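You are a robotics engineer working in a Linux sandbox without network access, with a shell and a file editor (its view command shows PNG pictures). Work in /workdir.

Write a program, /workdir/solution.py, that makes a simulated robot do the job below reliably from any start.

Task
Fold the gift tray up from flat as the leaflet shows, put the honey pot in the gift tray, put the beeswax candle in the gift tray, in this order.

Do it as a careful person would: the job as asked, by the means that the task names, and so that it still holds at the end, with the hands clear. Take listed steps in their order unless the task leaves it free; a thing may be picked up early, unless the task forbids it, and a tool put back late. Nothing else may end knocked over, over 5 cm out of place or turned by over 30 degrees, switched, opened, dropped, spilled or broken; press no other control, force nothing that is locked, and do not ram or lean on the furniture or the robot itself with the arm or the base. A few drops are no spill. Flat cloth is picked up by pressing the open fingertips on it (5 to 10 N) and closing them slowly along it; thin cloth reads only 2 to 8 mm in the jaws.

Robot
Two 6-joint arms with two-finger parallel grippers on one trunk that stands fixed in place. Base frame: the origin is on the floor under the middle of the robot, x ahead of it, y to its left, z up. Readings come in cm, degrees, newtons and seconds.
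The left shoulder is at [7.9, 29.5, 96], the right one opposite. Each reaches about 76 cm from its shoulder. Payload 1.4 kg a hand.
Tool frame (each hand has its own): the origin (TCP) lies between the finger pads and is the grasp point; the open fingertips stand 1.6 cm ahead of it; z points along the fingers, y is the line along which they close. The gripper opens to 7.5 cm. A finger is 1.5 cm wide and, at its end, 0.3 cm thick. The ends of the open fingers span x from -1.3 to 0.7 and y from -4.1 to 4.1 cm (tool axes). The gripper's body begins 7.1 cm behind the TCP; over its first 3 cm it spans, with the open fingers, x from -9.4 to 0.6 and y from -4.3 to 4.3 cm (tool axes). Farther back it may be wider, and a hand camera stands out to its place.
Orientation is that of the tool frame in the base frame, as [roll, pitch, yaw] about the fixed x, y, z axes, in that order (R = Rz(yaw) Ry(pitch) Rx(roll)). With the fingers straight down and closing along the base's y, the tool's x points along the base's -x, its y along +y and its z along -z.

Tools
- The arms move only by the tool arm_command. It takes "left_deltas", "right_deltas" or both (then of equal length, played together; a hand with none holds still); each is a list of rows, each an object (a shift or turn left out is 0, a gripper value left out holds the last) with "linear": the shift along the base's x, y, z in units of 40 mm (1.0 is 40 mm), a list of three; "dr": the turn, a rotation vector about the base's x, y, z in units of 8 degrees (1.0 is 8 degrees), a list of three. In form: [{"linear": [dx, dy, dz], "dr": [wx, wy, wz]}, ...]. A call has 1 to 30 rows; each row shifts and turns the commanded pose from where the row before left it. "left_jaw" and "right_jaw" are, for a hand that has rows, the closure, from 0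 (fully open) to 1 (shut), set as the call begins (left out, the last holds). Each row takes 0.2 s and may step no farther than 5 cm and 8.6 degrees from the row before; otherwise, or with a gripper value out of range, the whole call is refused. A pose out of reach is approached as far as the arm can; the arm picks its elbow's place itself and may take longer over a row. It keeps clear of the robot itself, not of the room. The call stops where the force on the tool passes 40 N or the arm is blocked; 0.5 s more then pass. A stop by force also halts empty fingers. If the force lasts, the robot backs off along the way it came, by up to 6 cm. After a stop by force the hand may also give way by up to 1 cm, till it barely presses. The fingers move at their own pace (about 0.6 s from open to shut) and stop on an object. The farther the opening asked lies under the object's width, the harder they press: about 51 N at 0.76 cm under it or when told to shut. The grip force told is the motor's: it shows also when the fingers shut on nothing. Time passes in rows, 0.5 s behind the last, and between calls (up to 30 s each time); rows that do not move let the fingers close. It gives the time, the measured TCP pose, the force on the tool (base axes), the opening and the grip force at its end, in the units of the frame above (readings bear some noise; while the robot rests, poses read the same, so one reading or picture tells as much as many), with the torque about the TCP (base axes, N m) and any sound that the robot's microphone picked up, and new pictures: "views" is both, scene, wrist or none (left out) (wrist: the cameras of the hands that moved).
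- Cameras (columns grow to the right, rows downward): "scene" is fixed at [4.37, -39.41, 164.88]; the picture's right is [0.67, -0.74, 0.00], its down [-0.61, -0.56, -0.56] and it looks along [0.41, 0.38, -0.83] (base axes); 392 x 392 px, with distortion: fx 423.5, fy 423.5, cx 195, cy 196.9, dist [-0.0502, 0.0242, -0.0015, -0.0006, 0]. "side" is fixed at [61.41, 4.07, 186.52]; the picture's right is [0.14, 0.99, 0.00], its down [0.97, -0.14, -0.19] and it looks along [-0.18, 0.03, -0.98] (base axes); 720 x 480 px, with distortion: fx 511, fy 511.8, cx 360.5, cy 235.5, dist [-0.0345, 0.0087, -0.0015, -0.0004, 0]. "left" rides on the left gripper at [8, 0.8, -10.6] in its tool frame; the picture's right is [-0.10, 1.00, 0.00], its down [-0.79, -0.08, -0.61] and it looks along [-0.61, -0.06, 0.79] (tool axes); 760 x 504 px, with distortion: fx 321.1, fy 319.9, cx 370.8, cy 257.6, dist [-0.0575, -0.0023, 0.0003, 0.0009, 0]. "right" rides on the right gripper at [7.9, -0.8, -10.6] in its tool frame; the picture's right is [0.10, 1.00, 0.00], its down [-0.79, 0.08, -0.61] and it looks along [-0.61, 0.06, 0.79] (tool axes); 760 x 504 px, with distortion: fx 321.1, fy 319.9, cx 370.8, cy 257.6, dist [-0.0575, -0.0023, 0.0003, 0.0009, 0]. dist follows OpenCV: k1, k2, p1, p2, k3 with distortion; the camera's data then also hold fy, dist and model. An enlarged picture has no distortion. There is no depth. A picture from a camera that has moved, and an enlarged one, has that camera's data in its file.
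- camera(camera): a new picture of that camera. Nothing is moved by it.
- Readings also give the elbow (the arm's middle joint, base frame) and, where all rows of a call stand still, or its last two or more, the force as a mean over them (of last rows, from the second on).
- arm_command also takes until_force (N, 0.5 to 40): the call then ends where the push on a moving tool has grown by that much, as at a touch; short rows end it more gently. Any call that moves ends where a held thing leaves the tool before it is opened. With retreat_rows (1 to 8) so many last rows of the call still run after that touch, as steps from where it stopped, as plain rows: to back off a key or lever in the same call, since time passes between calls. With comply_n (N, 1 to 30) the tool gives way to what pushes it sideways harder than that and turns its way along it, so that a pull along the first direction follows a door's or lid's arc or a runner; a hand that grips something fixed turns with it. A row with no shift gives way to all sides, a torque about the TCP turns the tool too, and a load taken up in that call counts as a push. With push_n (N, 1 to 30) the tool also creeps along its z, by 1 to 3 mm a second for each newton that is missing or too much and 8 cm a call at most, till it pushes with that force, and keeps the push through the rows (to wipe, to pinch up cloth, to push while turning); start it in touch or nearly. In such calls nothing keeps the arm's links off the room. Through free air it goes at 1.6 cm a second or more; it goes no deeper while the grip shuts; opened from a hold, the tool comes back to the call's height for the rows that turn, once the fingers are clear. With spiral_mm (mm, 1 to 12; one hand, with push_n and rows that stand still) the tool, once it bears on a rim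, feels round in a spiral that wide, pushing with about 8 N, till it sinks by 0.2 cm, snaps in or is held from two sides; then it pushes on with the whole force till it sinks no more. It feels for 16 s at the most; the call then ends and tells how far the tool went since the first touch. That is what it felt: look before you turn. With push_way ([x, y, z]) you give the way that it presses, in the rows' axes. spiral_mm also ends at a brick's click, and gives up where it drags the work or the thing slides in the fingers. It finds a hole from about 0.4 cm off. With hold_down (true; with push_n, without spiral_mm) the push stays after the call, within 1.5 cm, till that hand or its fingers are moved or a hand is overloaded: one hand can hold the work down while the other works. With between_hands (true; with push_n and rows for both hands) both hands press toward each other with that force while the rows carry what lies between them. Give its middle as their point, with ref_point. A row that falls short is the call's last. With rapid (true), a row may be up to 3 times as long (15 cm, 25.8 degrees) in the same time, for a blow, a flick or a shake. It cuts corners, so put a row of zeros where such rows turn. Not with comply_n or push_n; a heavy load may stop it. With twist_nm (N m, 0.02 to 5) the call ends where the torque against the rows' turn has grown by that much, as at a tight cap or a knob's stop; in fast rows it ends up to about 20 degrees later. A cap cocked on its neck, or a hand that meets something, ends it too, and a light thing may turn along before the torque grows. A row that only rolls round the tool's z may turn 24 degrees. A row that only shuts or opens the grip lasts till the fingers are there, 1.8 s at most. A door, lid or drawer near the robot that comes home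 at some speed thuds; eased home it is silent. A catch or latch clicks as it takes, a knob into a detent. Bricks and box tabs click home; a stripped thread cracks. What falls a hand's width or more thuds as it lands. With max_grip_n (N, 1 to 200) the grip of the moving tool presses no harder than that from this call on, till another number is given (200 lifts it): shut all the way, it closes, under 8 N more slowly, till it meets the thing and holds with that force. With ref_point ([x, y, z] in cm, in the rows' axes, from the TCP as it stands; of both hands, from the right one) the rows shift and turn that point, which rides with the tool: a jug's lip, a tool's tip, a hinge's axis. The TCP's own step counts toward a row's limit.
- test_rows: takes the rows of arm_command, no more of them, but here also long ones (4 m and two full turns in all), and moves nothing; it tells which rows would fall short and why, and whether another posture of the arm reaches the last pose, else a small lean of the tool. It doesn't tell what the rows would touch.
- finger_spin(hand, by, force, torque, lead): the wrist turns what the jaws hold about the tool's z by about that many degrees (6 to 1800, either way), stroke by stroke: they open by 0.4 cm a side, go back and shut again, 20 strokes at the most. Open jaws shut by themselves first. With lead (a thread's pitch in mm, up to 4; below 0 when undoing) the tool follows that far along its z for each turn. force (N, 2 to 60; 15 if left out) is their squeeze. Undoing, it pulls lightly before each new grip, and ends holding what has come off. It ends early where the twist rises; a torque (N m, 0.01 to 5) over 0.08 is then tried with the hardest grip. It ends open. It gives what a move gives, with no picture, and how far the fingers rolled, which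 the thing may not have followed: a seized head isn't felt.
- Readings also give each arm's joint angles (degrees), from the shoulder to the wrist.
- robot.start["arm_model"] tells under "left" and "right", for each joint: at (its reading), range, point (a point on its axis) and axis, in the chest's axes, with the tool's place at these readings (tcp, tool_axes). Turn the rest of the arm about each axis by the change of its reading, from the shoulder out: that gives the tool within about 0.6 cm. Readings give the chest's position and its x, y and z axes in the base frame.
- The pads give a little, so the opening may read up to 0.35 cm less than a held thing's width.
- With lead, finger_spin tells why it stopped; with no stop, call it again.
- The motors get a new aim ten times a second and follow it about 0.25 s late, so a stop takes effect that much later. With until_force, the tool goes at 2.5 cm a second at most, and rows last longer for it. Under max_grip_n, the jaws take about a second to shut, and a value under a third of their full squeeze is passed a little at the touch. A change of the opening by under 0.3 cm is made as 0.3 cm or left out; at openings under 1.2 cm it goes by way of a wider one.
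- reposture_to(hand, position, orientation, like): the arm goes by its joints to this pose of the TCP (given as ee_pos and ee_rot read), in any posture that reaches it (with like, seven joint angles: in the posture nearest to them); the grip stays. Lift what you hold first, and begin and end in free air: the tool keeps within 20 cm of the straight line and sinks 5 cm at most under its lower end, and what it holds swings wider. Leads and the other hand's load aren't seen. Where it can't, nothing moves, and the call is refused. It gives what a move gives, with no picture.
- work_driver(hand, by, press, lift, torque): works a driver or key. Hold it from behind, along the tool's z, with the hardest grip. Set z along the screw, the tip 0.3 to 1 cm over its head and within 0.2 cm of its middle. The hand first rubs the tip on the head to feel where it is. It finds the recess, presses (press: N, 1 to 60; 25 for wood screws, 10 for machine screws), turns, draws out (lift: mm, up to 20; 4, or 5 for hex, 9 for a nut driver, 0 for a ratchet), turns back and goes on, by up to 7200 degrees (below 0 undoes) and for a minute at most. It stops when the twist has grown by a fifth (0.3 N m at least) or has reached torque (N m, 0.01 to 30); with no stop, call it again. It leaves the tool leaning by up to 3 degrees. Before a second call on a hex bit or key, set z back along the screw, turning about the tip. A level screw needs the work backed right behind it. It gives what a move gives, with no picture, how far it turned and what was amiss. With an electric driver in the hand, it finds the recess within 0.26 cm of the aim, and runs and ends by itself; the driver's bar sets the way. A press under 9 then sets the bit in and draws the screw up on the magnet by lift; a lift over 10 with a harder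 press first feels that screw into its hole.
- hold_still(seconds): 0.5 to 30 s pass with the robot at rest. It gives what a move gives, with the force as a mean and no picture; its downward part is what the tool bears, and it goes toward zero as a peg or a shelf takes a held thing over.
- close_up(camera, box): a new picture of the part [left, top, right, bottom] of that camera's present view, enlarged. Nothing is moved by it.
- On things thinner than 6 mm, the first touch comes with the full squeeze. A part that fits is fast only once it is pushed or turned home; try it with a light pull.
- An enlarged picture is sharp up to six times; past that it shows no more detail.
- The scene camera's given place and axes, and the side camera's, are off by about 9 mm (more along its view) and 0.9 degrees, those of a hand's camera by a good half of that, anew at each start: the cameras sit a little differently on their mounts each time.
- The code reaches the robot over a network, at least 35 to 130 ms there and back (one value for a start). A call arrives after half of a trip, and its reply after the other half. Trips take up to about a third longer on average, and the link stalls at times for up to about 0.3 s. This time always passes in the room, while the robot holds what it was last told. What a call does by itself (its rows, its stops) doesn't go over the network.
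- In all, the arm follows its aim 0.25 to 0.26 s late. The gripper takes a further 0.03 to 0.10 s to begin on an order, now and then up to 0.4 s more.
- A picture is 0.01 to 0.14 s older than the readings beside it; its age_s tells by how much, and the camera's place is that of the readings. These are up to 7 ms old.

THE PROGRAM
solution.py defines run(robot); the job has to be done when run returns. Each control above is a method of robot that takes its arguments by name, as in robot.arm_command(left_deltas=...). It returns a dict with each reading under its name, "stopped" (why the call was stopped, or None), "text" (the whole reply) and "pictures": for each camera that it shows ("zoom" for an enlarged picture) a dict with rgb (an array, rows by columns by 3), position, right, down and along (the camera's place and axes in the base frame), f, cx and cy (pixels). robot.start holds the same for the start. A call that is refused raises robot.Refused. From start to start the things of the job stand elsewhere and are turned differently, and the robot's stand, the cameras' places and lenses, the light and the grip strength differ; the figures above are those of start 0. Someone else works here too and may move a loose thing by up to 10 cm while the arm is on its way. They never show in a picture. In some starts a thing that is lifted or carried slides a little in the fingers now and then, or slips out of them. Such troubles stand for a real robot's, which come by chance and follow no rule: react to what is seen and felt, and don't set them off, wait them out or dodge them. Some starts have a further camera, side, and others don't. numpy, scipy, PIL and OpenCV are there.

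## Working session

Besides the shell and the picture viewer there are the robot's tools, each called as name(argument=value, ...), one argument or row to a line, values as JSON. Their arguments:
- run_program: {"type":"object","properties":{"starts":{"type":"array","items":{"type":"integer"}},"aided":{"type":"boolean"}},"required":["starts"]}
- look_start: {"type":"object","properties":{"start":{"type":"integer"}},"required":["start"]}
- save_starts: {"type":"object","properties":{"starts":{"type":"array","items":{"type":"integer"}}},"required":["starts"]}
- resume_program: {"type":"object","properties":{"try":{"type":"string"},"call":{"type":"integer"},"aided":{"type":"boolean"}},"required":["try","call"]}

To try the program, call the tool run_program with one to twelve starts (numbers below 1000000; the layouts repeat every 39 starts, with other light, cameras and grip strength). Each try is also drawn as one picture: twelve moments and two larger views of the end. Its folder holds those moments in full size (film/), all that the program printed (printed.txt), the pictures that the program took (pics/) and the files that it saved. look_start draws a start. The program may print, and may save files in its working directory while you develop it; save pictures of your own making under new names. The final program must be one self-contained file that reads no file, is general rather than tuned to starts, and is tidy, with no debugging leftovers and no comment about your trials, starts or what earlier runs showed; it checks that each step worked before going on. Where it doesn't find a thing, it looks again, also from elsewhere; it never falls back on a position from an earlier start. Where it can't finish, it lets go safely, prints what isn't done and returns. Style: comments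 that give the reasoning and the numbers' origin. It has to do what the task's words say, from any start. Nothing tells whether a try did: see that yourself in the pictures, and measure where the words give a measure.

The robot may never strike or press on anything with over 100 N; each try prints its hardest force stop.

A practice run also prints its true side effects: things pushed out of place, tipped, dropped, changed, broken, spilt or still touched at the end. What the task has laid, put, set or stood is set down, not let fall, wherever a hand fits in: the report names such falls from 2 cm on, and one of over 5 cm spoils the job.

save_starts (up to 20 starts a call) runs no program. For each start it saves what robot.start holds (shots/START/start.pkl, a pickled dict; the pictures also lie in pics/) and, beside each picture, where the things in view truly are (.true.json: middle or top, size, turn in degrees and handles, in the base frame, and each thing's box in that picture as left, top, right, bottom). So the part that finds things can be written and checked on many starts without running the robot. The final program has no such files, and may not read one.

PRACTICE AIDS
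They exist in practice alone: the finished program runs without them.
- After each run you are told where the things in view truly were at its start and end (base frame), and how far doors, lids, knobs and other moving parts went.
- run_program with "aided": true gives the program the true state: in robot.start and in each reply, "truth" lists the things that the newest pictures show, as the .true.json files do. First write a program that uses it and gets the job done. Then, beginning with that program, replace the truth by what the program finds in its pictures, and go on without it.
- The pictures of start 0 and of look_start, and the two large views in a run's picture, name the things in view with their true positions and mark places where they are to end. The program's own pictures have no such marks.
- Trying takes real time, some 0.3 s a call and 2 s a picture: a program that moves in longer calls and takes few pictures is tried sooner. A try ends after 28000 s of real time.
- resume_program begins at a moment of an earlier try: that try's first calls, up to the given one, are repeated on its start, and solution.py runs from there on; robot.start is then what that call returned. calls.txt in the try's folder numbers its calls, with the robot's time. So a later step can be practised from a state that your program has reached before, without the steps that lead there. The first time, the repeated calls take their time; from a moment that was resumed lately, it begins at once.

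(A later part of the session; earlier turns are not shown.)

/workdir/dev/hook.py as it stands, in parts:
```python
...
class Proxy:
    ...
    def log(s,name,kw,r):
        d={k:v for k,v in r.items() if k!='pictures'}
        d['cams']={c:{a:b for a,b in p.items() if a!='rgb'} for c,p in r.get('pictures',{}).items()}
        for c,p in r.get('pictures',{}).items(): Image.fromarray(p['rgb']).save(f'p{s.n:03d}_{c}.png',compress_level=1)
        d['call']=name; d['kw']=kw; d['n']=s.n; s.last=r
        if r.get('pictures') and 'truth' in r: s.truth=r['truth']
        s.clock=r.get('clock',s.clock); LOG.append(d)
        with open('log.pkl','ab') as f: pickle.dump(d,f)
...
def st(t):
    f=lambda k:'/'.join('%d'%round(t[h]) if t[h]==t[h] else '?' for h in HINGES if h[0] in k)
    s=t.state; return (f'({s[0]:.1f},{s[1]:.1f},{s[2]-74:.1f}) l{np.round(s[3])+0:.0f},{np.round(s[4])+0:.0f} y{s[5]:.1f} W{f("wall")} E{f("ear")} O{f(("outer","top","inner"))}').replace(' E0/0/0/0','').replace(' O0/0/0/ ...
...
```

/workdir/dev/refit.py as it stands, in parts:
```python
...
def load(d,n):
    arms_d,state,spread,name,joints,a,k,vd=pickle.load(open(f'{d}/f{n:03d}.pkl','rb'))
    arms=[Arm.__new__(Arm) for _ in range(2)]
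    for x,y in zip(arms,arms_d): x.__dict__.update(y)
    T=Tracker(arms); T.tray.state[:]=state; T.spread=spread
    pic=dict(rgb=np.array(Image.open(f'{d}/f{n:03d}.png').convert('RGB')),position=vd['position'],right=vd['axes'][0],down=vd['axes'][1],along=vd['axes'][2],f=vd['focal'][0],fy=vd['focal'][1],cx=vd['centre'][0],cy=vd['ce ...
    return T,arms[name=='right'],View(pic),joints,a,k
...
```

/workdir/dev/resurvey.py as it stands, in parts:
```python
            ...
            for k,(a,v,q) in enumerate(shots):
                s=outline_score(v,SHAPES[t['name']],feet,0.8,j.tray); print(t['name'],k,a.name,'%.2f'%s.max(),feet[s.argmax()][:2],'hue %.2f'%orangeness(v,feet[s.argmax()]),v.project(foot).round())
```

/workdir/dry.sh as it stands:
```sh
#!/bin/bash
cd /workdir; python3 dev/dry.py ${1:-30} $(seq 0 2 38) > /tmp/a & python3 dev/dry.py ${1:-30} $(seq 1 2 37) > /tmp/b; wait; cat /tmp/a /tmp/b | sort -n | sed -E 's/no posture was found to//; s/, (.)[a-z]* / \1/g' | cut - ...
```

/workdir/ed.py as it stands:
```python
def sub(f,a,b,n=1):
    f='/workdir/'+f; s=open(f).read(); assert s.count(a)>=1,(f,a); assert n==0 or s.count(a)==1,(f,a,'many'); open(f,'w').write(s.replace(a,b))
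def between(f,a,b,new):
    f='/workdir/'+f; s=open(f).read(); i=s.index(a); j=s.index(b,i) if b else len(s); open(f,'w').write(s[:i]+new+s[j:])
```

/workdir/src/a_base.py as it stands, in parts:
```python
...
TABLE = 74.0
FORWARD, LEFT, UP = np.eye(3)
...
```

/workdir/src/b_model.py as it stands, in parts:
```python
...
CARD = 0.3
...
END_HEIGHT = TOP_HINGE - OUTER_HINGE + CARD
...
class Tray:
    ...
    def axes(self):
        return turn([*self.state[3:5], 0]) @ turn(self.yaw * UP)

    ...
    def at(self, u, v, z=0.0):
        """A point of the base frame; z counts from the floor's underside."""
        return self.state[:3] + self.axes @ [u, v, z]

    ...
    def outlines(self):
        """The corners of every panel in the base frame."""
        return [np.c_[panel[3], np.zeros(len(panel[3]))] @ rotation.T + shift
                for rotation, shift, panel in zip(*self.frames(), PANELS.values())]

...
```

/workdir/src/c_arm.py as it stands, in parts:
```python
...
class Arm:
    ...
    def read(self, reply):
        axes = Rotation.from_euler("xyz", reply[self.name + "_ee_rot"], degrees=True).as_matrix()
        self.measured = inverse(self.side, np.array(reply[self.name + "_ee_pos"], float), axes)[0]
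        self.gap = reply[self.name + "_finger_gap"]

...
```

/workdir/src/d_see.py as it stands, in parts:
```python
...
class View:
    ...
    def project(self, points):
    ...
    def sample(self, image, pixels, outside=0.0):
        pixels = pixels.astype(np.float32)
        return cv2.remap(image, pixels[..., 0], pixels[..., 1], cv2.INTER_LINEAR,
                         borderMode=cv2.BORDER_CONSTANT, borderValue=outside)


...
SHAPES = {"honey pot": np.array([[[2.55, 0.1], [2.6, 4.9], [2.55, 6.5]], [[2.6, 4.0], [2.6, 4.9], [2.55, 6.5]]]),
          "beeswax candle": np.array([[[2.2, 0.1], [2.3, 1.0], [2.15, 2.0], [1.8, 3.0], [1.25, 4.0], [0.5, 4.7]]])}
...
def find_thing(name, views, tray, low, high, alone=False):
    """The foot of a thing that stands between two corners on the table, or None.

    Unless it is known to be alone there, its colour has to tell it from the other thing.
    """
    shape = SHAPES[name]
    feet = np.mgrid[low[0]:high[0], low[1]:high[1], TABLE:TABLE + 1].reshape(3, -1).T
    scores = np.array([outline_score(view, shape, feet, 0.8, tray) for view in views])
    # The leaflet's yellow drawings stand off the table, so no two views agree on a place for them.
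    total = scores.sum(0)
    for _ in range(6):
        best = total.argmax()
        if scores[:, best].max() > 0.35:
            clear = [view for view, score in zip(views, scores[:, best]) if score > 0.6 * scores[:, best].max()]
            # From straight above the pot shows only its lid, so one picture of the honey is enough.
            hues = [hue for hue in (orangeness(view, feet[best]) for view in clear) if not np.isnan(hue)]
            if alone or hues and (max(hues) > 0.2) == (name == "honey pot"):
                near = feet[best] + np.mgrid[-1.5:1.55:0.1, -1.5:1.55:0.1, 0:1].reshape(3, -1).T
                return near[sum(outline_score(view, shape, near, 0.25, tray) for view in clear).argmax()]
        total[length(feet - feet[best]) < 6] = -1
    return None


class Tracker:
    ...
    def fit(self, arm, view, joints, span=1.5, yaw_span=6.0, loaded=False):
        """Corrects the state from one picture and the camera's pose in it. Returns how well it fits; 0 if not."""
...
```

```bash
cd /workdir && time ./dry.sh 60 2>&1 | cut -c1-140
```

```text
0 e29 (36,4) ok | slide 3.0 s3.3 s4.3 t3.4 t4.7 t5.0 p2.7 p1.9 f1.7 f2.3 f1.9 f2.3 r0.2 r2.0 r0.8 r0.7 p2.8 p1.9 | 570s cpu 10s
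1 e22 (35,0) ok | slide 3.7 s3.3 s3.3 s4.3 t3.5 t3.5 t5.1 p2.8 p2.7 f2.4 f2.1 f2.8 f2.5 r2.0 r2.0 r0.8 r0.7 p2.8 p1.9 | 575s cpu 10s
2 e14 (35,0) ok | slide 4.0 s4.0 s3.9 s1.7 t2.6 t3.5 t5.1 p2.8 p2.2 f2.4 f1.9 f2.8 f2.5 r1.9 r2.0 r0.8 r0.7 p2.8 p1.9 | 570s cpu 11s
3 e22 (35,0) ok | slide 3.9 s3.2 s4.3 t3.5 t3.5 t5.1 p2.8 p2.7 f2.4 f2.1 f2.8 f2.5 r2.0 r2.0 r0.8 r0.7 p2.8 p1.9 | 560s cpu 10s
4 e23 (35,0) ok | slide 3.8 s3.3 s3.3 s4.3 t3.5 t3.5 t5.1 p2.8 p2.7 f2.4 f2.1 f2.8 f2.5 r2.0 r2.0 r0.8 r0.7 p2.8 p1.9 | 574s cpu 11s
5 e19 (35,4) ok | slide 4.0 s3.6 s4.1 t2.4 t3.5 t5.1 p2.7 p2.7 f2.4 f2.1 f2.8 f2.5 r2.0 r1.0 r0.8 r0.7 p2.8 p1.9 | 564s cpu 10s
6 e32 (39,0) ok | slide 3.7 s3.2 s4.2 t3.5 t3.4 t5.0 p2.2 p2.7 f2.4 f2.1 f2.8 f2.5 r1.6 r1.7 r0.8 r0.7 p2.4 p1.9 | 564s cpu 10s
7 e23 (35,4) ok | slide 3.9 s3.6 s3.3 s4.3 t3.5 t3.5 t5.1 p2.8 p2.7 f2.4 f1.9 f2.8 f2.5 r2.0 r0.5 r0.8 r0.7 p2.8 p1.9 | 575s cpu 11s
8 e28 (35,0) ok | slide 3.2 s3.3 s4.3 t3.5 t4.8 p2.7 p2.7 f2.4 f2.1 f2.8 f2.5 r2.0 r2.0 r0.8 r0.7 p2.8 p1.9 | 543s cpu 10s
9 e24 (35,0) ok | slide 3.6 s3.4 s4.3 t3.5 t3.5 t5.1 p2.8 p2.7 f2.4 f2.1 f2.8 f2.5 r2.0 r2.0 r0.8 r0.7 p2.8 p1.9 | 560s cpu 10s
10 e28 (35,0) ok | slide 3.4 s3.4 s4.3 t3.4 t4.8 p2.8 p1.4 f2.1 f2.3 f2.5 f2.5 r2.0 r2.0 r0.8 r0.7 p2.7 p1.9 | 540s cpu 10s
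11 e27 (35,0) ok | slide 3.6 s3.6 s3.4 s4.3 t3.4 t5.0 p2.8 p2.3 f2.1 f2.3 f2.5 f2.5 r2.0 r2.0 r0.8 r0.7 p2.8 p1.9 | 562s cpu 10s
12 e27 (35,0) ok | slide 3.9 s3.7 s3.4 s4.3 t3.5 t5.0 p2.7 p2.7 f2.4 f2.1 f2.8 f2.5 r2.1 r2.0 r0.8 r0.7 p2.8 p1.9 | 563s cpu 10s
13 e28 (36,0) ok | slide 2.9 s3.5 s4.3 t3.4 t4.8 t5.1 p2.7 p1.4 f0.9 f2.3 f1.9 f2.3 r2.0 r2.0 r0.8 r0.7 p2.6 p1.9 | 566s cpu 10s
14 e21 (32,0) ok | slide 3.5 s3.6 s3.6 s4.3 t3.4 t3.5 t5.0 p2.7 p2.6 f2.4 f1.9 f2.8 f2.1 r2.0 r2.1 r0.7 r0.7 p2.8 p1.9 | 572s cpu 10s
15 e29 (36,4) ok | slide 3.4 s3.6 s3.4 s4.3 t3.5 t4.8 p2.8 p1.9 f2.1 f2.3 f2.5 f2.5 r0.9 r2.0 r0.8 r0.7 p2.6 p1.9 | 562s cpu 10s
16 e18 (35,4) ok | slide 3.8 s3.6 s3.6 s3.6 t3.5 t3.5 t5.1 p2.8 p2.7 f2.4 f2.1 f2.8 f2.5 r2.0 r0.5 r0.8 r0.7 p2.8 p1.9 | 579s cpu 11s
17 e28 (35,0) ok | slide 3.7 s3.2 s4.3 t3.4 t5.0 p2.2 p2.7 f2.4 f2.0 f2.8 f2.4 r2.0 r2.0 r0.8 r0.7 p2.8 p1.9 | 548s cpu 10s
18 e33 (40,0) ok | slide 3.5 s3.6 s3.3 s4.2 t3.5 t3.4 t5.0 p3.2 p2.7 f2.4 f2.1 f2.6 f2.5 r1.2 r2.0 r0.8 r0.7 p2.7 p1.9 | 579s cpu 10s
19 e17 (35,0) ok | slide 3.6 s3.5 s3.6 t3.5 t3.5 t5.1 p2.8 p2.7 f2.4 f2.1 f2.8 f2.5 r2.1 r2.0 r0.8 r0.7 p2.8 p1.9 | 560s cpu 10s
20 e22 (35,0) ok | slide 3.5 s3.7 s3.4 s4.3 t3.5 t3.5 t5.1 p2.8 p2.7 f2.4 f2.1 f2.8 f2.5 r2.0 r2.0 r0.8 r0.7 p2.8 p1.9 | 580s cpu 11s
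21 e23 (35,0) ok | slide 3.9 s3.2 s3.1 s4.3 t3.5 t3.5 t5.1 p2.8 p2.7 f2.4 f2.1 f2.8 f2.5 r2.0 r2.0 r0.8 r0.7 p2.8 p1.9 | 574s cpu 10s
22 e24 (35,0) ok | slide 4.0 s3.2 s4.3 t3.5 t3.5 t5.1 p2.8 p2.7 f2.4 f2.1 f2.8 f2.5 r2.1 r2.0 r0.8 r0.7 p2.8 p1.9 | 563s cpu 10s
23 e16 (35,0) ok | slide 4.0 s3.6 s3.6 s3.5 t3.5 t3.5 t5.1 p2.7 p2.7 f2.4 f1.9 f2.8 f2.5 r1.9 r2.0 r0.8 r0.7 p2.8 p1.9 | 581s cpu 11s
24 e34 (40,0) ok | slide 3.8 s3.3 s4.2 t3.4 t3.4 t5.0 p3.2 p2.7 f2.4 f2.1 f2.6 f2.5 r1.3 r1.1 r0.8 r0.7 p2.4 p1.9 | 569s cpu 10s
25 e17 (35,0) ok | slide 3.8 s3.7 s3.9 t3.2 t3.5 t5.1 p2.2 p2.7 f2.4 f2.1 f2.8 f2.5 r1.9 r2.0 r0.8 r0.7 p2.8 p1.9 | 561s cpu 10s
26 e19 (35,2) ok | slide 3.9 s3.6 s3.6 s4.2 t3.1 t3.5 t5.1 p2.7 p2.7 f2.4 f2.1 f2.8 f2.5 r2.0 r1.8 r0.8 r0.7 p2.8 p1.9 | 577s cpu 10s
27 e24 (35,4) ok | slide 3.9 s3.4 s4.3 t3.4 t3.5 t5.1 p2.8 p2.7 f2.4 f1.9 f2.8 f2.5 r2.0 r0.4 r0.8 r0.7 p2.8 p1.9 | 561s cpu 10s
28 e32 (40,0) ok | slide 3.1 s3.2 s4.3 t3.4 t4.7 t5.0 p2.8 p1.4 f1.4 f2.3 f2.4 f2.4 r1.5 r1.5 r0.8 r0.7 p2.4 p1.9 | 574s cpu 10s
29 e34 (41,0) ok | slide 3.7 s3.0 s4.2 t3.4 t3.4 t5.0 p3.2 p2.6 f2.4 f2.1 f2.6 f2.5 r1.2 r1.1 r0.8 r0.7 p2.7 p1.9 | 568s cpu 10s
30 e28 (35,0) ok | slide 3.7 s3.6 s3.4 s4.3 t3.5 t5.0 p2.8 p2.7 f2.4 f2.1 f2.8 f2.5 r2.0 r2.0 r0.8 r0.7 p2.7 p1.9 | 565s cpu 10s
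31 e34 (40,0) ok | slide 3.2 s3.3 s4.2 t3.5 t3.4 t5.0 p3.2 p2.7 f2.4 f2.1 f2.6 f2.5 r1.1 r1.1 r0.8 r0.7 p2.7 p1.9 | 568s cpu 10s
32 e24 (35,0) ok | slide 4.0 s3.1 s3.1 s4.3 t3.5 t3.5 t5.1 p2.8 p2.7 f2.4 f2.1 f2.8 f2.5 r2.1 r2.0 r0.8 r0.7 p2.8 p1.9 | 577s cpu 10s
33 e25 (35,2) ok | slide 4.0 s3.7 s3.3 s4.3 t3.5 t5.0 p2.8 p2.3 f2.1 f2.3 f2.5 f2.5 r1.7 r2.0 r0.8 r0.7 p2.8 p1.9 | 560s cpu 10s
34 e33 (40,0) ok | slide 3.5 s3.1 s3.4 s4.2 t3.4 t3.4 t5.0 p3.1 p2.7 f2.4 f2.1 f2.7 f2.5 r1.5 r1.3 r0.8 r0.7 p2.8 p1.9 | 582s cpu 9s
35 e28 (36,0) ok | slide 3.5 s3.3 s3.3 s4.3 t3.5 t3.5 t5.1 p2.7 p2.7 f2.4 f2.1 f2.8 f2.5 r2.0 r2.1 r0.8 r0.7 p2.7 p1.9 | 577s cpu 10s
36 e22 (35,0) ok | slide 3.5 s3.6 s3.4 s4.3 t3.5 t3.5 t5.1 p2.7 p2.7 f2.4 f2.1 f2.8 f2.5 r2.0 r2.0 r0.8 r0.7 p2.8 p1.9 | 578s cpu 7s
37 e28 (35,0) ok | slide 3.7 s3.6 s3.4 s4.3 t3.5 t4.8 p2.7 p2.7 f2.4 f2.1 f2.8 f2.5 r2.0 r2.0 r0.8 r0.7 p2.8 p1.9 | 563s cpu 7s
38 e28 (35,0) ok | slide 3.1 s3.3 s4.3 t3.5 t5.0 p2.8 p2.7 f2.4 f2.1 f2.8 f2.5 r2.0 r2.0 r0.8 r0.7 p2.8 p1.9 | 545s cpu 6s
real	3m16.548s
user	6m22.149s
sys	0m0.200s
```

```bash
cd /workdir && ls runs | tail -12; ls runs/049_start24 | grep -E '^p[0-9]+_' | tail -14; cat mont.py | head -30; tail -32 runs/049_start24/out.txt | cut -c1-170
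```

```text
048_start28
048_start34
048_start6
048_start7
048_start8
048_start9
049_start0
049_start13
049_start16
049_start2
049_start24
049_start5
p342_right.png
p345_right.png
p375_left.png
p376_right.png
p380_left.png
p382_left.png
p388_right.png
p396_left.png
p397_right.png
p401_right.png
p403_right.png
p409_left.png
p417_left.png
p418_right.png
import sys,glob
from PIL import Image, ImageDraw
# usage: mont.py run cols scale names...
d=sys.argv[1]
if d=='last': d=sorted(glob.glob('runs/*'),key=lambda s:int(s.split('/')[1].split('_')[0]))[-1]
elif not d.startswith('runs'): d=glob.glob(f'runs/{int(d):03d}_*')[0]
cols=int(sys.argv[2]); sc=float(sys.argv[3]); fs=[]
for n in sys.argv[4:]: fs+=sorted(glob.glob(f'{d}/{n}*.png')+glob.glob(f'{d}/{n}*.jpg'))
ims=[Image.open(f).convert('RGB') for f in fs]
W=int(max(i.width for i in ims)*sc);H=int(max(i.height for i in ims)*sc)
m=Image.new('RGB',(W*min(cols,len(ims)),H*((len(ims)+cols-1)//cols)))
for k,(i,f) in enumerate(zip(ims,fs)):
    s=min(W/i.width,H/i.height); i=i.resize((int(i.width*s),int(i.height*s)),Image.LANCZOS); ImageDraw.Draw(i).text((3,3),f.split('/')[-1],fill=(255,0,0)); m.paste(i,((k%cols)*W,(k//cols)*H))
m.save('v.png'); print(m.size)
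397 fit195 r ok 99/112 m2 (40.1,0.4,0.0) y88.3 W89/89 E89/89/89/89 O89/90/90/89/90/90
   notice h? [40.44  3.85] T[39.9, 5.4, 77.5] b [ 55.7 -31.8] T[55.6, -30.4, 76.7] 0.0s
<<< (40.1,0.4,0.0) y88.3 W89/89 E89/89/89/89 O89/90/90/89/90/90 | T (39.7,1.2,0.0) y89.0 W89/89 E90/90/90/90 O89/90/89/90/87/92 edge 33.3
=== step 19 call 397 t671
>>> put_in ['beeswax candle']
   choose put the beeswax candle in the tray 506 best 2.1 took 2.1 [] r cam-100 tilt24 way80 l cam-166 tilt25 way-73
399 t677 begin_alone:1097 r 55.1,-35.3,9.4 off -0.4,0.1,-0.3 1° gap 7.45
399 t677 begin_alone:1097 l 39.2,20.8,29.6 off -0.1,0.3,-0.2 0° gap 6.84
400 t678 put_in:1596 r 55.1,-35.3,9.4 off -0.2,0.0,-0.3 0° gap 7.45
   notice h? [40.44  3.85] T[39.9, 5.4, 77.5] b [ 55.4 -32.1] T[55.6, -30.4, 76.7] 0.0s
402 t680 put_in:1596 r 55.0,-34.2,6.2 off -0.1,-0.1,-0.1 0° gap 7.45
   notice h? [40.44  3.85] T[39.9, 5.4, 77.5] b [ 55.4 -31.7] T[55.6, -30.4, 76.7] 0.0s
404 t682 put_in:1603 r 55.3,-32.0,2.1 off 0.0,-0.2,0.3 0° gap 7.45
405 t684 put_in:1604 r 55.4,-31.4,0.8 off 0.1,-0.2,0.4 1° gap 7.45
406 t686 put_in:1605 r 55.4,-31.4,0.8 off 0.1,-0.2,0.3 1° gap 4.46 22N
407 t688 carry:1626 r 55.4,-31.4,3.8 off -0.6,-0.1,-1.3 2° gap 4.46 21N
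408 t692 carry:1627 r 46.1,-13.9,3.9 off -0.5,-0.3,-0.8 1° gap 4.46 22N
409 fit196 l ok 91/105 m0 (40.1,0.4,0.0) y88.3 W89/89 E89/89/89/89 O89/90/90/89/90/90
410 t696 carry:1630 r 40.1,-2.9,9.4 off -0.3,-0.4,-0.6 1° gap 4.46 21N
411 t698 carry:1633 r 40.4,-2.5,3.1 off -0.2,-0.4,0.0 1° gap 4.46 21N
412 t699 carry:1634 r 40.4,-2.5,2.1 off -0.2,-0.4,0.0 1° gap 4.46 21N
413 t701 set_down:1640 r 40.4,-2.5,0.8 off -0.0,-0.3,0.6 1° gap 4.46 22N
414 t702 set_down:1642 r 40.3,-2.8,0.8 off 0.2,-0.1,0.4 1° gap 6.16
415 t705 set_down:1643 r 40.3,-2.8,9.4 off 0.2,-0.3,-0.5 1° gap 6.16
416 t710 review:1112 l 39.2,14.5,20.6 off -0.1,0.3,-0.4 1° gap 6.84
416 t710 review:1112 r 39.2,-13.7,20.6 off -0.0,-0.2,-0.6 1° gap 6.16
418 fit197 l ok 93/107 m2 (40.1,0.1,0.0) y88.3 W89/89 E89/89/89/89 O89/90/90/89/90/90
418 fit198 r ok 98/112 m4 (40.2,0.2,0.0) y88.2 W89/89 E89/89/89/89 O89/90/90/89/90/90
   notice h? [40.44  3.85] T[39.9, 5.4, 77.5] b? [40.28 -3.05] T[39.7, -2.3, 77.0] 0.0s
<<< (40.2,0.2,0.0) y88.2 W89/89 E89/89/89/89 O89/90/90/89/90/90 | T (39.7,1.2,0.0) y89.0 W89/89 E90/90/90/90 O89/90/89/90/87/92 edge 33.2
=== step 20 call 418 t710
FINISHED
```

```bash
cd /workdir && python3 mont.py runs/049_start24 2 0.8 p396 p397 p417 p418
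```

```text
(1216, 806)
```

View /workdir/v.png

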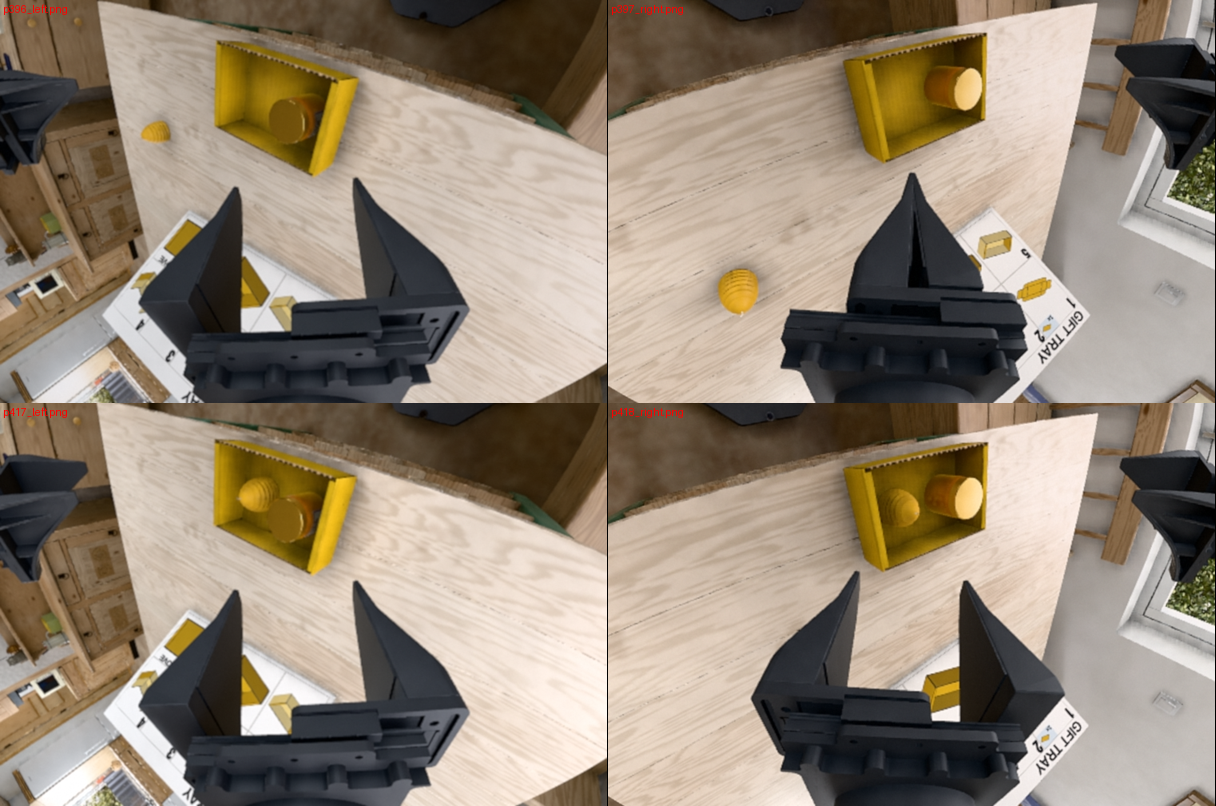

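```bash
cd /workdir && ls runs/049_start13 | grep -E '^p[0-9]+_' | tail -2; ls runs/047_start3 | grep -E '^p[0-9]+_' | tail -2; python3 - <<'P'
import numpy as np,cv2,glob
from PIL import Image
rows=[]
for d in ('049_start24','049_start13','047_start3'):
    fs=sorted(glob.glob(f'runs/{d}/p[0-9]*_*.png'))[-2:]
    r=[]
    for f in fs:
        im=np.array(Image.open(f))[20:260,240:520]
        x=cv2.GaussianBlur(im.astype(np.float32),(0,0),0.7); red=(x[...,0]-x[...,1])/(x[...,0]+x[...,1]+1)
        m=cv2.applyColorMap(np.clip(red/0.3*255,0,255).astype(np.uint8),cv2.COLORMAP_JET)[...,::-1]
        r+=[im,m]
    rows.append(np.hstack(r))
Image.fromarray(np.vstack(rows)).save('v.png')
P
```

```text
p446_left.png
p447_right.png
p498_left.png
p499_right.png
```

View /workdir/v.png

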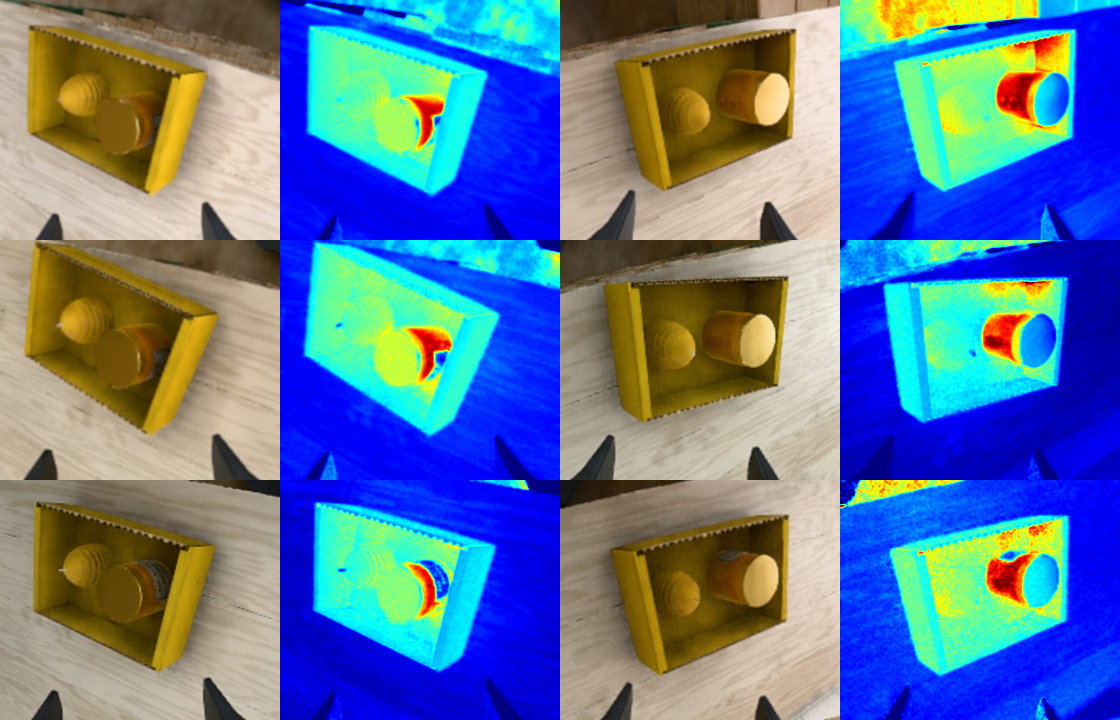

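```bash
cd /workdir && cat dev/refit.py; cat dev/tfit.py | head -40; grep -E 'fit[0-9]+|>>>|<<<' runs/049_start13/out.txt | tail -18 | cut -c1-120;  grep -E 'fit[0-9]+|>>>|<<<' runs/047_start3/out.txt | tail -18 | cut -c1-120; grep -E 'fit[0-9]+|>>>|<<<' runs/049_start24/out.txt | tail -16 | cut -c1-120
```

```text
# refit.py run n...: repeats saved fits offline with the present code; overlays go to r/NNN.jpg and v.png
import pickle,sys,glob,copy,time,json,os
from PIL import Image
for n in sorted(glob.glob('/workdir/src/*.py')): exec(compile(open(n).read(),n,'exec'))
exec(open('/workdir/dev/truth.py').read())
h=open('/workdir/dev/hook.py').read(); exec(h[h.index('def st(t)'):h.index('def install')])
def load(d,n):
    arms_d,state,spread,name,joints,a,k,vd=pickle.load(open(f'{d}/f{n:03d}.pkl','rb'))
    arms=[Arm.__new__(Arm) for _ in range(2)]
    for x,y in zip(arms,arms_d): x.__dict__.update(y)
    T=Tracker(arms); T.tray.state[:]=state; T.spread=spread
    pic=dict(rgb=np.array(Image.open(f'{d}/f{n:03d}.png').convert('RGB')),position=vd['position'],right=vd['axes'][0],down=vd['axes'][1],along=vd['axes'][2],f=vd['focal'][0],fy=vd['focal'][1],cx=vd['centre'][0],cy=vd['centre'][1],dist=vd['dist'])
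    return T,arms[name=='right'],View(pic),joints,a,k
if __name__=='__main__':
    d=glob.glob(f'/workdir/runs/{int(sys.argv[1]):03d}_*')[0]; ims=[]
    for n in map(int,sys.argv[2:]):
        T,arm,view,joints,a,k=load(d,n); pre=st(T.tray); t=time.time(); ok=T.fit(arm,view,joints,*a,**k)
        print(n,pre[pre.find(' W'):],'->','ok' if ok else 'BAD','%d/%d m%.0f'%(T.quality[1],T.quality[0],T.quality[2]),st(T.tray),'%.2fs'%(time.time()-t)); ims.append(draw(view,T.tray))
    ims=ims[:6]; ims+=[ims[0]*0]*(len(ims)%2); Image.fromarray(np.vstack([np.hstack(ims[i:i+2]) for i in range(0,len(ims),2)])).save('/workdir/v.png')
import pickle,sys,glob,copy,time,json
from PIL import Image
for n in sorted(glob.glob('/workdir/src/*.py')): exec(compile(open(n).read(),n,'exec'))
exec(open('/workdir/dev/truth.py').read())
def loadpic(d,L,n,c):
    pic=dict(L[n]['cams'][c]); pic['rgb']=np.array(Image.open(f'/workdir/runs/{d}/p{n:03d}_{c}.png').convert('RGB')); return pic
405 fit204 r ok 112/153 m4 (34.4,-0.6,-0.0) y-98.5 W89/89 E89/89/89/89 O89/90/90/68/65/40
405 fit205 l BAD 83/167 m2 (34.2,-0.6,0.0) y-97.7 W89/89 E89/89/89/89 O89/90/90/52/30/5
405 fit206 r ok 106/188 m2 (34.6,0.3,-0.0) y-98.8 W89/89 E89/89/89/89 O88/90/90/52/30/5
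405 fit207 l BAD 78/170 m3 (34.6,0.3,-0.0) y-98.8 W89/89 E89/89/89/89 O88/90/90/52/30/5
405 fit208 l BAD 82/180 m3 (34.2,-0.6,0.0) y-97.7 W89/89 E89/89/89/89 O89/90/90/33/1/2
405 fit209 r ok 106/188 m2 (34.6,0.3,-0.0) y-98.8 W89/89 E89/89/89/89 O88/90/90/34/1/2
405 fit210 l BAD 78/184 m3 (34.6,0.3,-0.0) y-98.8 W89/89 E89/89/89/89 O88/90/90/34/1/2
<<< (34.4,-0.6,-0.0) y-98.4 W89/89 E89/89/89/89 O89/90/90/89/90/90 | T (35.1,-0.3,0.0) y-99.0 W90/89 E90/90/90/90 O90/88
>>> put_in ['honey pot']
417 fit211 r ok 108/121 m1 (34.4,-0.6,-0.0) y-98.5 W89/89 E89/89/89/89 O89/90/90/89/90/90
426 fit212 l ok 92/106 m1 (34.5,-0.8,0.0) y-98.1 W89/89 E89/89/89/89 O90/90/90/89/90/90
426 fit213 r ok 106/121 m4 (34.4,-0.6,-0.0) y-98.5 W89/89 E89/89/89/89 O90/90/90/90/90/90
<<< (34.4,-0.6,-0.0) y-98.5 W89/89 E89/89/89/89 O90/90/90/90/90/90 | T (35.1,-0.3,0.0) y-99.0 W90/89 E90/90/90/90 O90/88
>>> put_in ['beeswax candle']
438 fit214 l ok 91/106 m0 (34.4,-0.6,-0.0) y-98.4 W89/89 E89/89/89/89 O90/90/90/90/90/90
447 fit215 l ok 92/106 m0 (34.3,-0.9,-0.0) y-98.4 W89/89 E89/89/89/89 O90/90/90/90/90/90
447 fit216 r ok 107/120 m3 (34.3,-0.8,-0.0) y-98.6 W89/89 E89/89/89/89 O91/90/90/90/90/90
<<< (34.3,-0.8,-0.0) y-98.6 W89/89 E89/89/89/89 O91/90/90/90/90/90 | T (35.1,-0.3,0.0) y-99.0 W90/89 E90/90/90/90 O90/88
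459 fit12 r BAD 84/153 m1 (34.5,-0.1,0.0) y88.2 W89/89 E89/89/89/89 O90/90/90/52/30/5
459 fit13 l BAD 96/183 m1 (34.5,-0.1,0.0) y88.2 W89/89 E89/89/89/89 O90/90/90/32/0/1
459 fit14 r BAD 81/179 m2 (34.5,-0.1,0.0) y88.2 W89/89 E89/89/89/89 O90/90/90/32/0/1
<<< (34.4,0.5,0.0) y89.0 W89/89 E89/89/89/89 O89/90/90/89/90/90 | T (33.1,-0.1,0.0) y88.0 W89/89 E?/90/?/90 O89/88/91/90
>>> put_in ['honey pot']
467 fit15 l ok 93/109 m1 (34.3,0.3,0.0) y89.0 W89/89 E89/89/89/89 O89/90/90/89/90/90
467 fit16 r ok 94/109 m1 (34.3,0.5,0.0) y88.9 W89/89 E89/89/89/89 O90/90/90/89/90/90
<<< (34.3,0.5,0.0) y88.9 W89/89 E89/89/89/89 O90/90/90/89/90/90 | T (33.1,-0.1,0.0) y88.0 W89/89 E?/90/?/90 O89/88/91/90
>>> put_in ['honey pot']
476 fit17 r ok 94/110 m0 (34.3,0.5,0.0) y88.9 W89/89 E89/89/89/89 O90/90/90/89/90/90
483 fit18 l ok 94/110 m1 (34.5,0.5,0.0) y89.3 W89/89 E89/89/89/89 O89/90/90/89/90/90
483 fit19 r ok 94/110 m1 (34.4,0.6,0.0) y89.0 W89/89 E89/89/89/89 O89/90/90/89/90/90
<<< (34.4,0.6,0.0) y89.0 W89/89 E89/89/89/89 O89/90/90/89/90/90 | T (33.1,-0.1,0.0) y88.0 W89/89 E?/90/?/90 O89/88/91/90
>>> put_in ['beeswax candle']
492 fit20 l ok 95/110 m0 (34.4,0.6,0.0) y89.1 W89/89 E89/89/89/89 O89/90/90/89/90/90
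499 fit21 l ok 94/110 m0 (34.3,0.3,0.0) y88.9 W89/89 E89/89/89/89 O89/90/90/89/90/90 | T (33.1,-0.1,0.0) y88.0 W89/89 E?
499 fit22 r ok 94/110 m1 (34.4,0.4,0.0) y88.9 W89/89 E89/89/89/89 O90/90/90/89/90/90
<<< (34.4,0.4,0.0) y88.9 W89/89 E89/89/89/89 O90/90/90/89/90/90 | T (33.1,-0.1,0.0) y88.0 W89/89 E?/90/?/90 O90/88/91/90
376 fit188 r ok 95/111 m4 (40.2,0.1,0.0) y88.3 W88/89 E89/89/89/89 O89/90/90/67/64/40
376 fit189 l BAD 94/183 m3 (40.2,-0.2,0.0) y88.4 W89/89 E89/89/89/89 O89/90/90/52/30/5
376 fit190 r BAD 84/154 m3 (40.2,-0.2,0.0) y88.4 W89/89 E89/89/89/89 O89/90/90/52/30/5
376 fit191 l BAD 91/182 m3 (40.2,-0.2,0.0) y88.4 W89/89 E89/89/89/89 O89/90/90/30/1/3
376 fit192 r BAD 78/176 m3 (40.2,-0.2,0.0) y88.4 W89/89 E89/89/89/89 O89/90/90/30/1/3
<<< (40.2,0.2,0.0) y88.2 W89/88 E89/89/89/89 O89/90/90/89/90/90 | T (39.7,1.2,0.0) y89.0 W89/89 E90/90/90/90 O89/90/89/9
>>> put_in ['honey pot']
388 fit193 r ok 94/110 m1 (40.2,0.2,0.0) y88.1 W89/88 E89/89/89/89 O89/90/90/89/90/90
397 fit194 l ok 93/107 m2 (40.2,0.3,0.0) y88.6 W89/89 E89/89/89/89 O89/90/90/89/90/90
397 fit195 r ok 99/112 m2 (40.1,0.4,0.0) y88.3 W89/89 E89/89/89/89 O89/90/90/89/90/90
<<< (40.1,0.4,0.0) y88.3 W89/89 E89/89/89/89 O89/90/90/89/90/90 | T (39.7,1.2,0.0) y89.0 W89/89 E90/90/90/90 O89/90/89/9
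>>> put_in ['beeswax candle']
409 fit196 l ok 91/105 m0 (40.1,0.4,0.0) y88.3 W89/89 E89/89/89/89 O89/90/90/89/90/90
418 fit197 l ok 93/107 m2 (40.1,0.1,0.0) y88.3 W89/89 E89/89/89/89 O89/90/90/89/90/90
418 fit198 r ok 98/112 m4 (40.2,0.2,0.0) y88.2 W89/89 E89/89/89/89 O89/90/90/89/90/90
<<< (40.2,0.2,0.0) y88.2 W89/89 E89/89/89/89 O89/90/90/89/90/90 | T (39.7,1.2,0.0) y89.0 W89/89 E90/90/90/90 O89/90/89/9
```

```bash
cd /workdir && python3 - <<'P'
exec(open('/workdir/ed.py').read())
between('src/d_see.py','def outline_score(','    ray = feet + 3 * UP','''def against_table(view, tray):
    """What sets a thing off from the table, namely its deep colour, and where the tray does not spoil that."""
    red, _, blue = cv2.split(view.rgb.astype(np.float32))
    usable = 1 - view.hidden
    for corners in tray.outlines():
        if ((corners - view.position) @ view.axes[2]).min() > 1:
            hull = cv2.convexHull(view.project(corners).astype(np.int32))
            cv2.polylines(cv2.fillConvexPoly(usable, hull, 0), [hull], True, 0, 9)
    return np.clip(((red - blue) / (red + blue + 16) - 0.3) / 0.3, 0, 1), usable


def against_tray(view, tray):
    """In the tray a thing stands out only by being lighter than the shaded card, as seen through the opening."""
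    opening = view.project([tray.at(7.5 * e, 5 * s, END_HEIGHT) for e, s in ((1, 1), (1, -1), (-1, -1), (-1, 1))])
    usable = cv2.fillConvexPoly(np.zeros_like(view.hidden), opening.astype(np.int32), 1) * (1 - view.hidden)
    return np.log(cv2.GaussianBlur(view.rgb[..., 0].astype(np.float32), (0, 0), 0.7) + 16), usable


def outline_score(view, shapes, feet, offset, image, usable):
    """For each foot point, how much higher an image is just inside the thing's outline than outside."""
''')
P
sed -n '/^def against_table/,/^def orangeness/p' src/d_see.py; cat ed.py
```

```text
def against_table(view, tray):
    """What sets a thing off from the table, namely its deep colour, and where the tray does not spoil that."""
    red, _, blue = cv2.split(view.rgb.astype(np.float32))
    usable = 1 - view.hidden
    for corners in tray.outlines():
        if ((corners - view.position) @ view.axes[2]).min() > 1:
            hull = cv2.convexHull(view.project(corners).astype(np.int32))
            cv2.polylines(cv2.fillConvexPoly(usable, hull, 0), [hull], True, 0, 9)
    return np.clip(((red - blue) / (red + blue + 16) - 0.3) / 0.3, 0, 1), usable


def against_tray(view, tray):
    """In the tray a thing stands out only by being lighter than the shaded card, as seen through the opening."""
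    opening = view.project([tray.at(7.5 * e, 5 * s, END_HEIGHT) for e, s in ((1, 1), (1, -1), (-1, -1), (-1, 1))])
    usable = cv2.fillConvexPoly(np.zeros_like(view.hidden), opening.astype(np.int32), 1) * (1 - view.hidden)
    return np.log(cv2.GaussianBlur(view.rgb[..., 0].astype(np.float32), (0, 0), 0.7) + 16), usable


def outline_score(view, shapes, feet, offset, image, usable):
    """For each foot point, how much higher an image is just inside the thing's outline than outside."""
    ray = feet + 3 * UP - view.position
    level = np.cross(ray, UP)
    rising = np.cross(level, ray)
    around = np.arange(0, 360, 12)[:, None, None]
    normal = cos(around) * level / length(level)[:, None] + sin(around) * rising / length(rising)[:, None]
    flat = length(normal[..., :2])[..., None] + 1e-6
    scores = []
    for shape in shapes:
        radius, height = shape[(flat * shape[:, 0] + normal[..., 2:] * shape[:, 1]).argmax(-1)].transpose(2, 0, 1)
        rim = feet + radius[..., None] * normal * [1, 1, 0] / flat + height[..., None] * UP
        inside, outside = view.project(rim - offset * normal), view.project(rim + offset * normal)
        seen = view.sample(usable, inside) * view.sample(usable, outside)
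        scores.append((seen * (view.sample(colour, inside) - view.sample(colour, outside))).mean(0))
    return np.mean(scores, 0)


def orangeness(view, foot):
def sub(f,a,b,n=1):
    f='/workdir/'+f; s=open(f).read(); assert s.count(a)>=1,(f,a); assert n==0 or s.count(a)==1,(f,a,'many'); open(f,'w').write(s.replace(a,b))
def between(f,a,b,new):
    f='/workdir/'+f; s=open(f).read(); i=s.index(a); j=s.index(b,i) if b else len(s); open(f,'w').write(s[:i]+new+s[j:])
```

```bash
cd /workdir && python3 - <<'P'
exec(open('/workdir/ed.py').read())
sub('src/d_see.py','(view.sample(colour, inside) - view.sample(colour, outside))','(view.sample(image, inside) - view.sample(image, outside))')
between('src/d_see.py','    feet = np.mgrid[low[0]','    # The leaflet','''    feet = np.mgrid[low[0]:high[0], low[1]:high[1], TABLE:TABLE + 1].reshape(3, -1).T
    images = {view: against_table(view, tray) for view in views}
    scores = np.array([outline_score(view, shape, feet, 0.8, *images[view]) for view in views])
''')
sub('src/d_see.py','outline_score(view, shape, near, 0.25, tray)','outline_score(view, shape, near, 0.25, *images[view])')
sub('dev/resurvey.py','feet,0.8,j.tray)','feet,0.8,*against_table(v,j.tray))')
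P
cat > /tmp/t.py <<'P'
__name__='x'; exec(open('/workdir/dev/refit.py').read())
for d,sets in (('049_start24',((183,184),(194,195),(197,198))),('049_start13',((199,200),(212,213),(215,216))),('047_start3',((15,16),(18,19),(21,22)))):
    for ns in sets:
        vs=[]
        for n in ns:
            T,arm,view,joints,a,k=load('/workdir/runs/'+d,n); T.fit(arm,view,joints,*a,**k); vs.append(view)
        tray=T.tray; out=[]
        for name in SHAPES:
          for e in (1,-1):
            loc=np.mgrid[1:5.6:0.3,-2.7:2.8:0.3].reshape(2,-1).T*[e,1]
            feet=np.array([tray.at(u,v,CARD) for u,v in loc])
            for off in (0.35,):
                s=np.array([outline_score(v,SHAPES[name],feet,off,*against_tray(v,tray)) for v in vs]); b=s.sum(0).argmax()
                out.append(f'{name[0]} {feet[b][:2].round(1)} {s[:,b].round(2)}')
        print(d,ns,st(tray)[-22:],*out,sep=' | ')
P
python3 /tmp/t.py
```

```text
049_start24 | (183, 184) | /89 O89/90/90/89/90/90 | h [39.4  1.3] [0.11 0.01] | h [39.5 -2.2] [0.03 0.09] | b [42.1  2.1] [0.06 0.07] | b [42. -2.] [0.07 0.07]
049_start24 | (194, 195) | /89 O89/90/90/89/90/90 | h [40.3  4.1] [0.04 0.33] | h [40.  -4.5] [0.04 0.07] | b [41.5  5.6] [0.04 0.1 ] | b [38.3 -1.7] [0.11 0.09]
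049_start24 | (197, 198) | /89 O89/90/90/89/90/90 | h [40.3  4.2] [0.07 0.34] | h [38.3 -0.8] [0.11 0.06] | b [41.5  5.6] [0.03 0.11] | b [40.4 -2.9] [0.12 0.24]
049_start13 | (199, 200) | /89 O89/90/90/89/90/90 | h [33.3 -3.9] [0.03 0.08] | h [33.8  1.7] [0.11 0.  ] | b [33.2 -2.7] [0.07 0.05] | b [34.5  2.5] [0.04 0.09]
049_start13 | (212, 213) | /89 O90/90/90/90/90/90 | h [33.9 -5.5] [0.06 0.07] | h [34.9  3.1] [0.01 0.32] | b [32.5 -2.8] [0.11 0.1 ] | b [36.8  1.6] [ 0.18 -0.02]
049_start13 | (215, 216) | /89 O91/90/90/90/90/90 | h [32. -6.] [0.03 0.14] | h [34.9  3.2] [0.11 0.33] | b [34.2 -3.9] [0.05 0.26] | b [34.5  4.4] [0.02 0.11]
047_start3 | (15, 16) | /89 O90/90/90/89/90/90 | h [33.8  1.5] [0.11 0.04] | h [33.4 -1.1] [0.03 0.1 ] | b [36.5  1.8] [0.07 0.07] | b [36.1 -1.4] [0.09 0.08]
047_start3 | (18, 19) | /89 O89/90/90/89/90/90 | h [33.8  3.7] [0.03 0.42] | h [34.  -4.9] [0.03 0.08] | b [33.9  5.8] [0.05 0.1 ] | b [31.9 -2.2] [0.09 0.06]
047_start3 | (21, 22) | /89 O90/90/90/89/90/90 | h [33.8  3.8] [0.05 0.43] | h [33.7 -0.6] [0.14 0.02] | b [34.7  4.4] [0.07 0.09] | b [34.  -3.6] [0.22 0.14]
```

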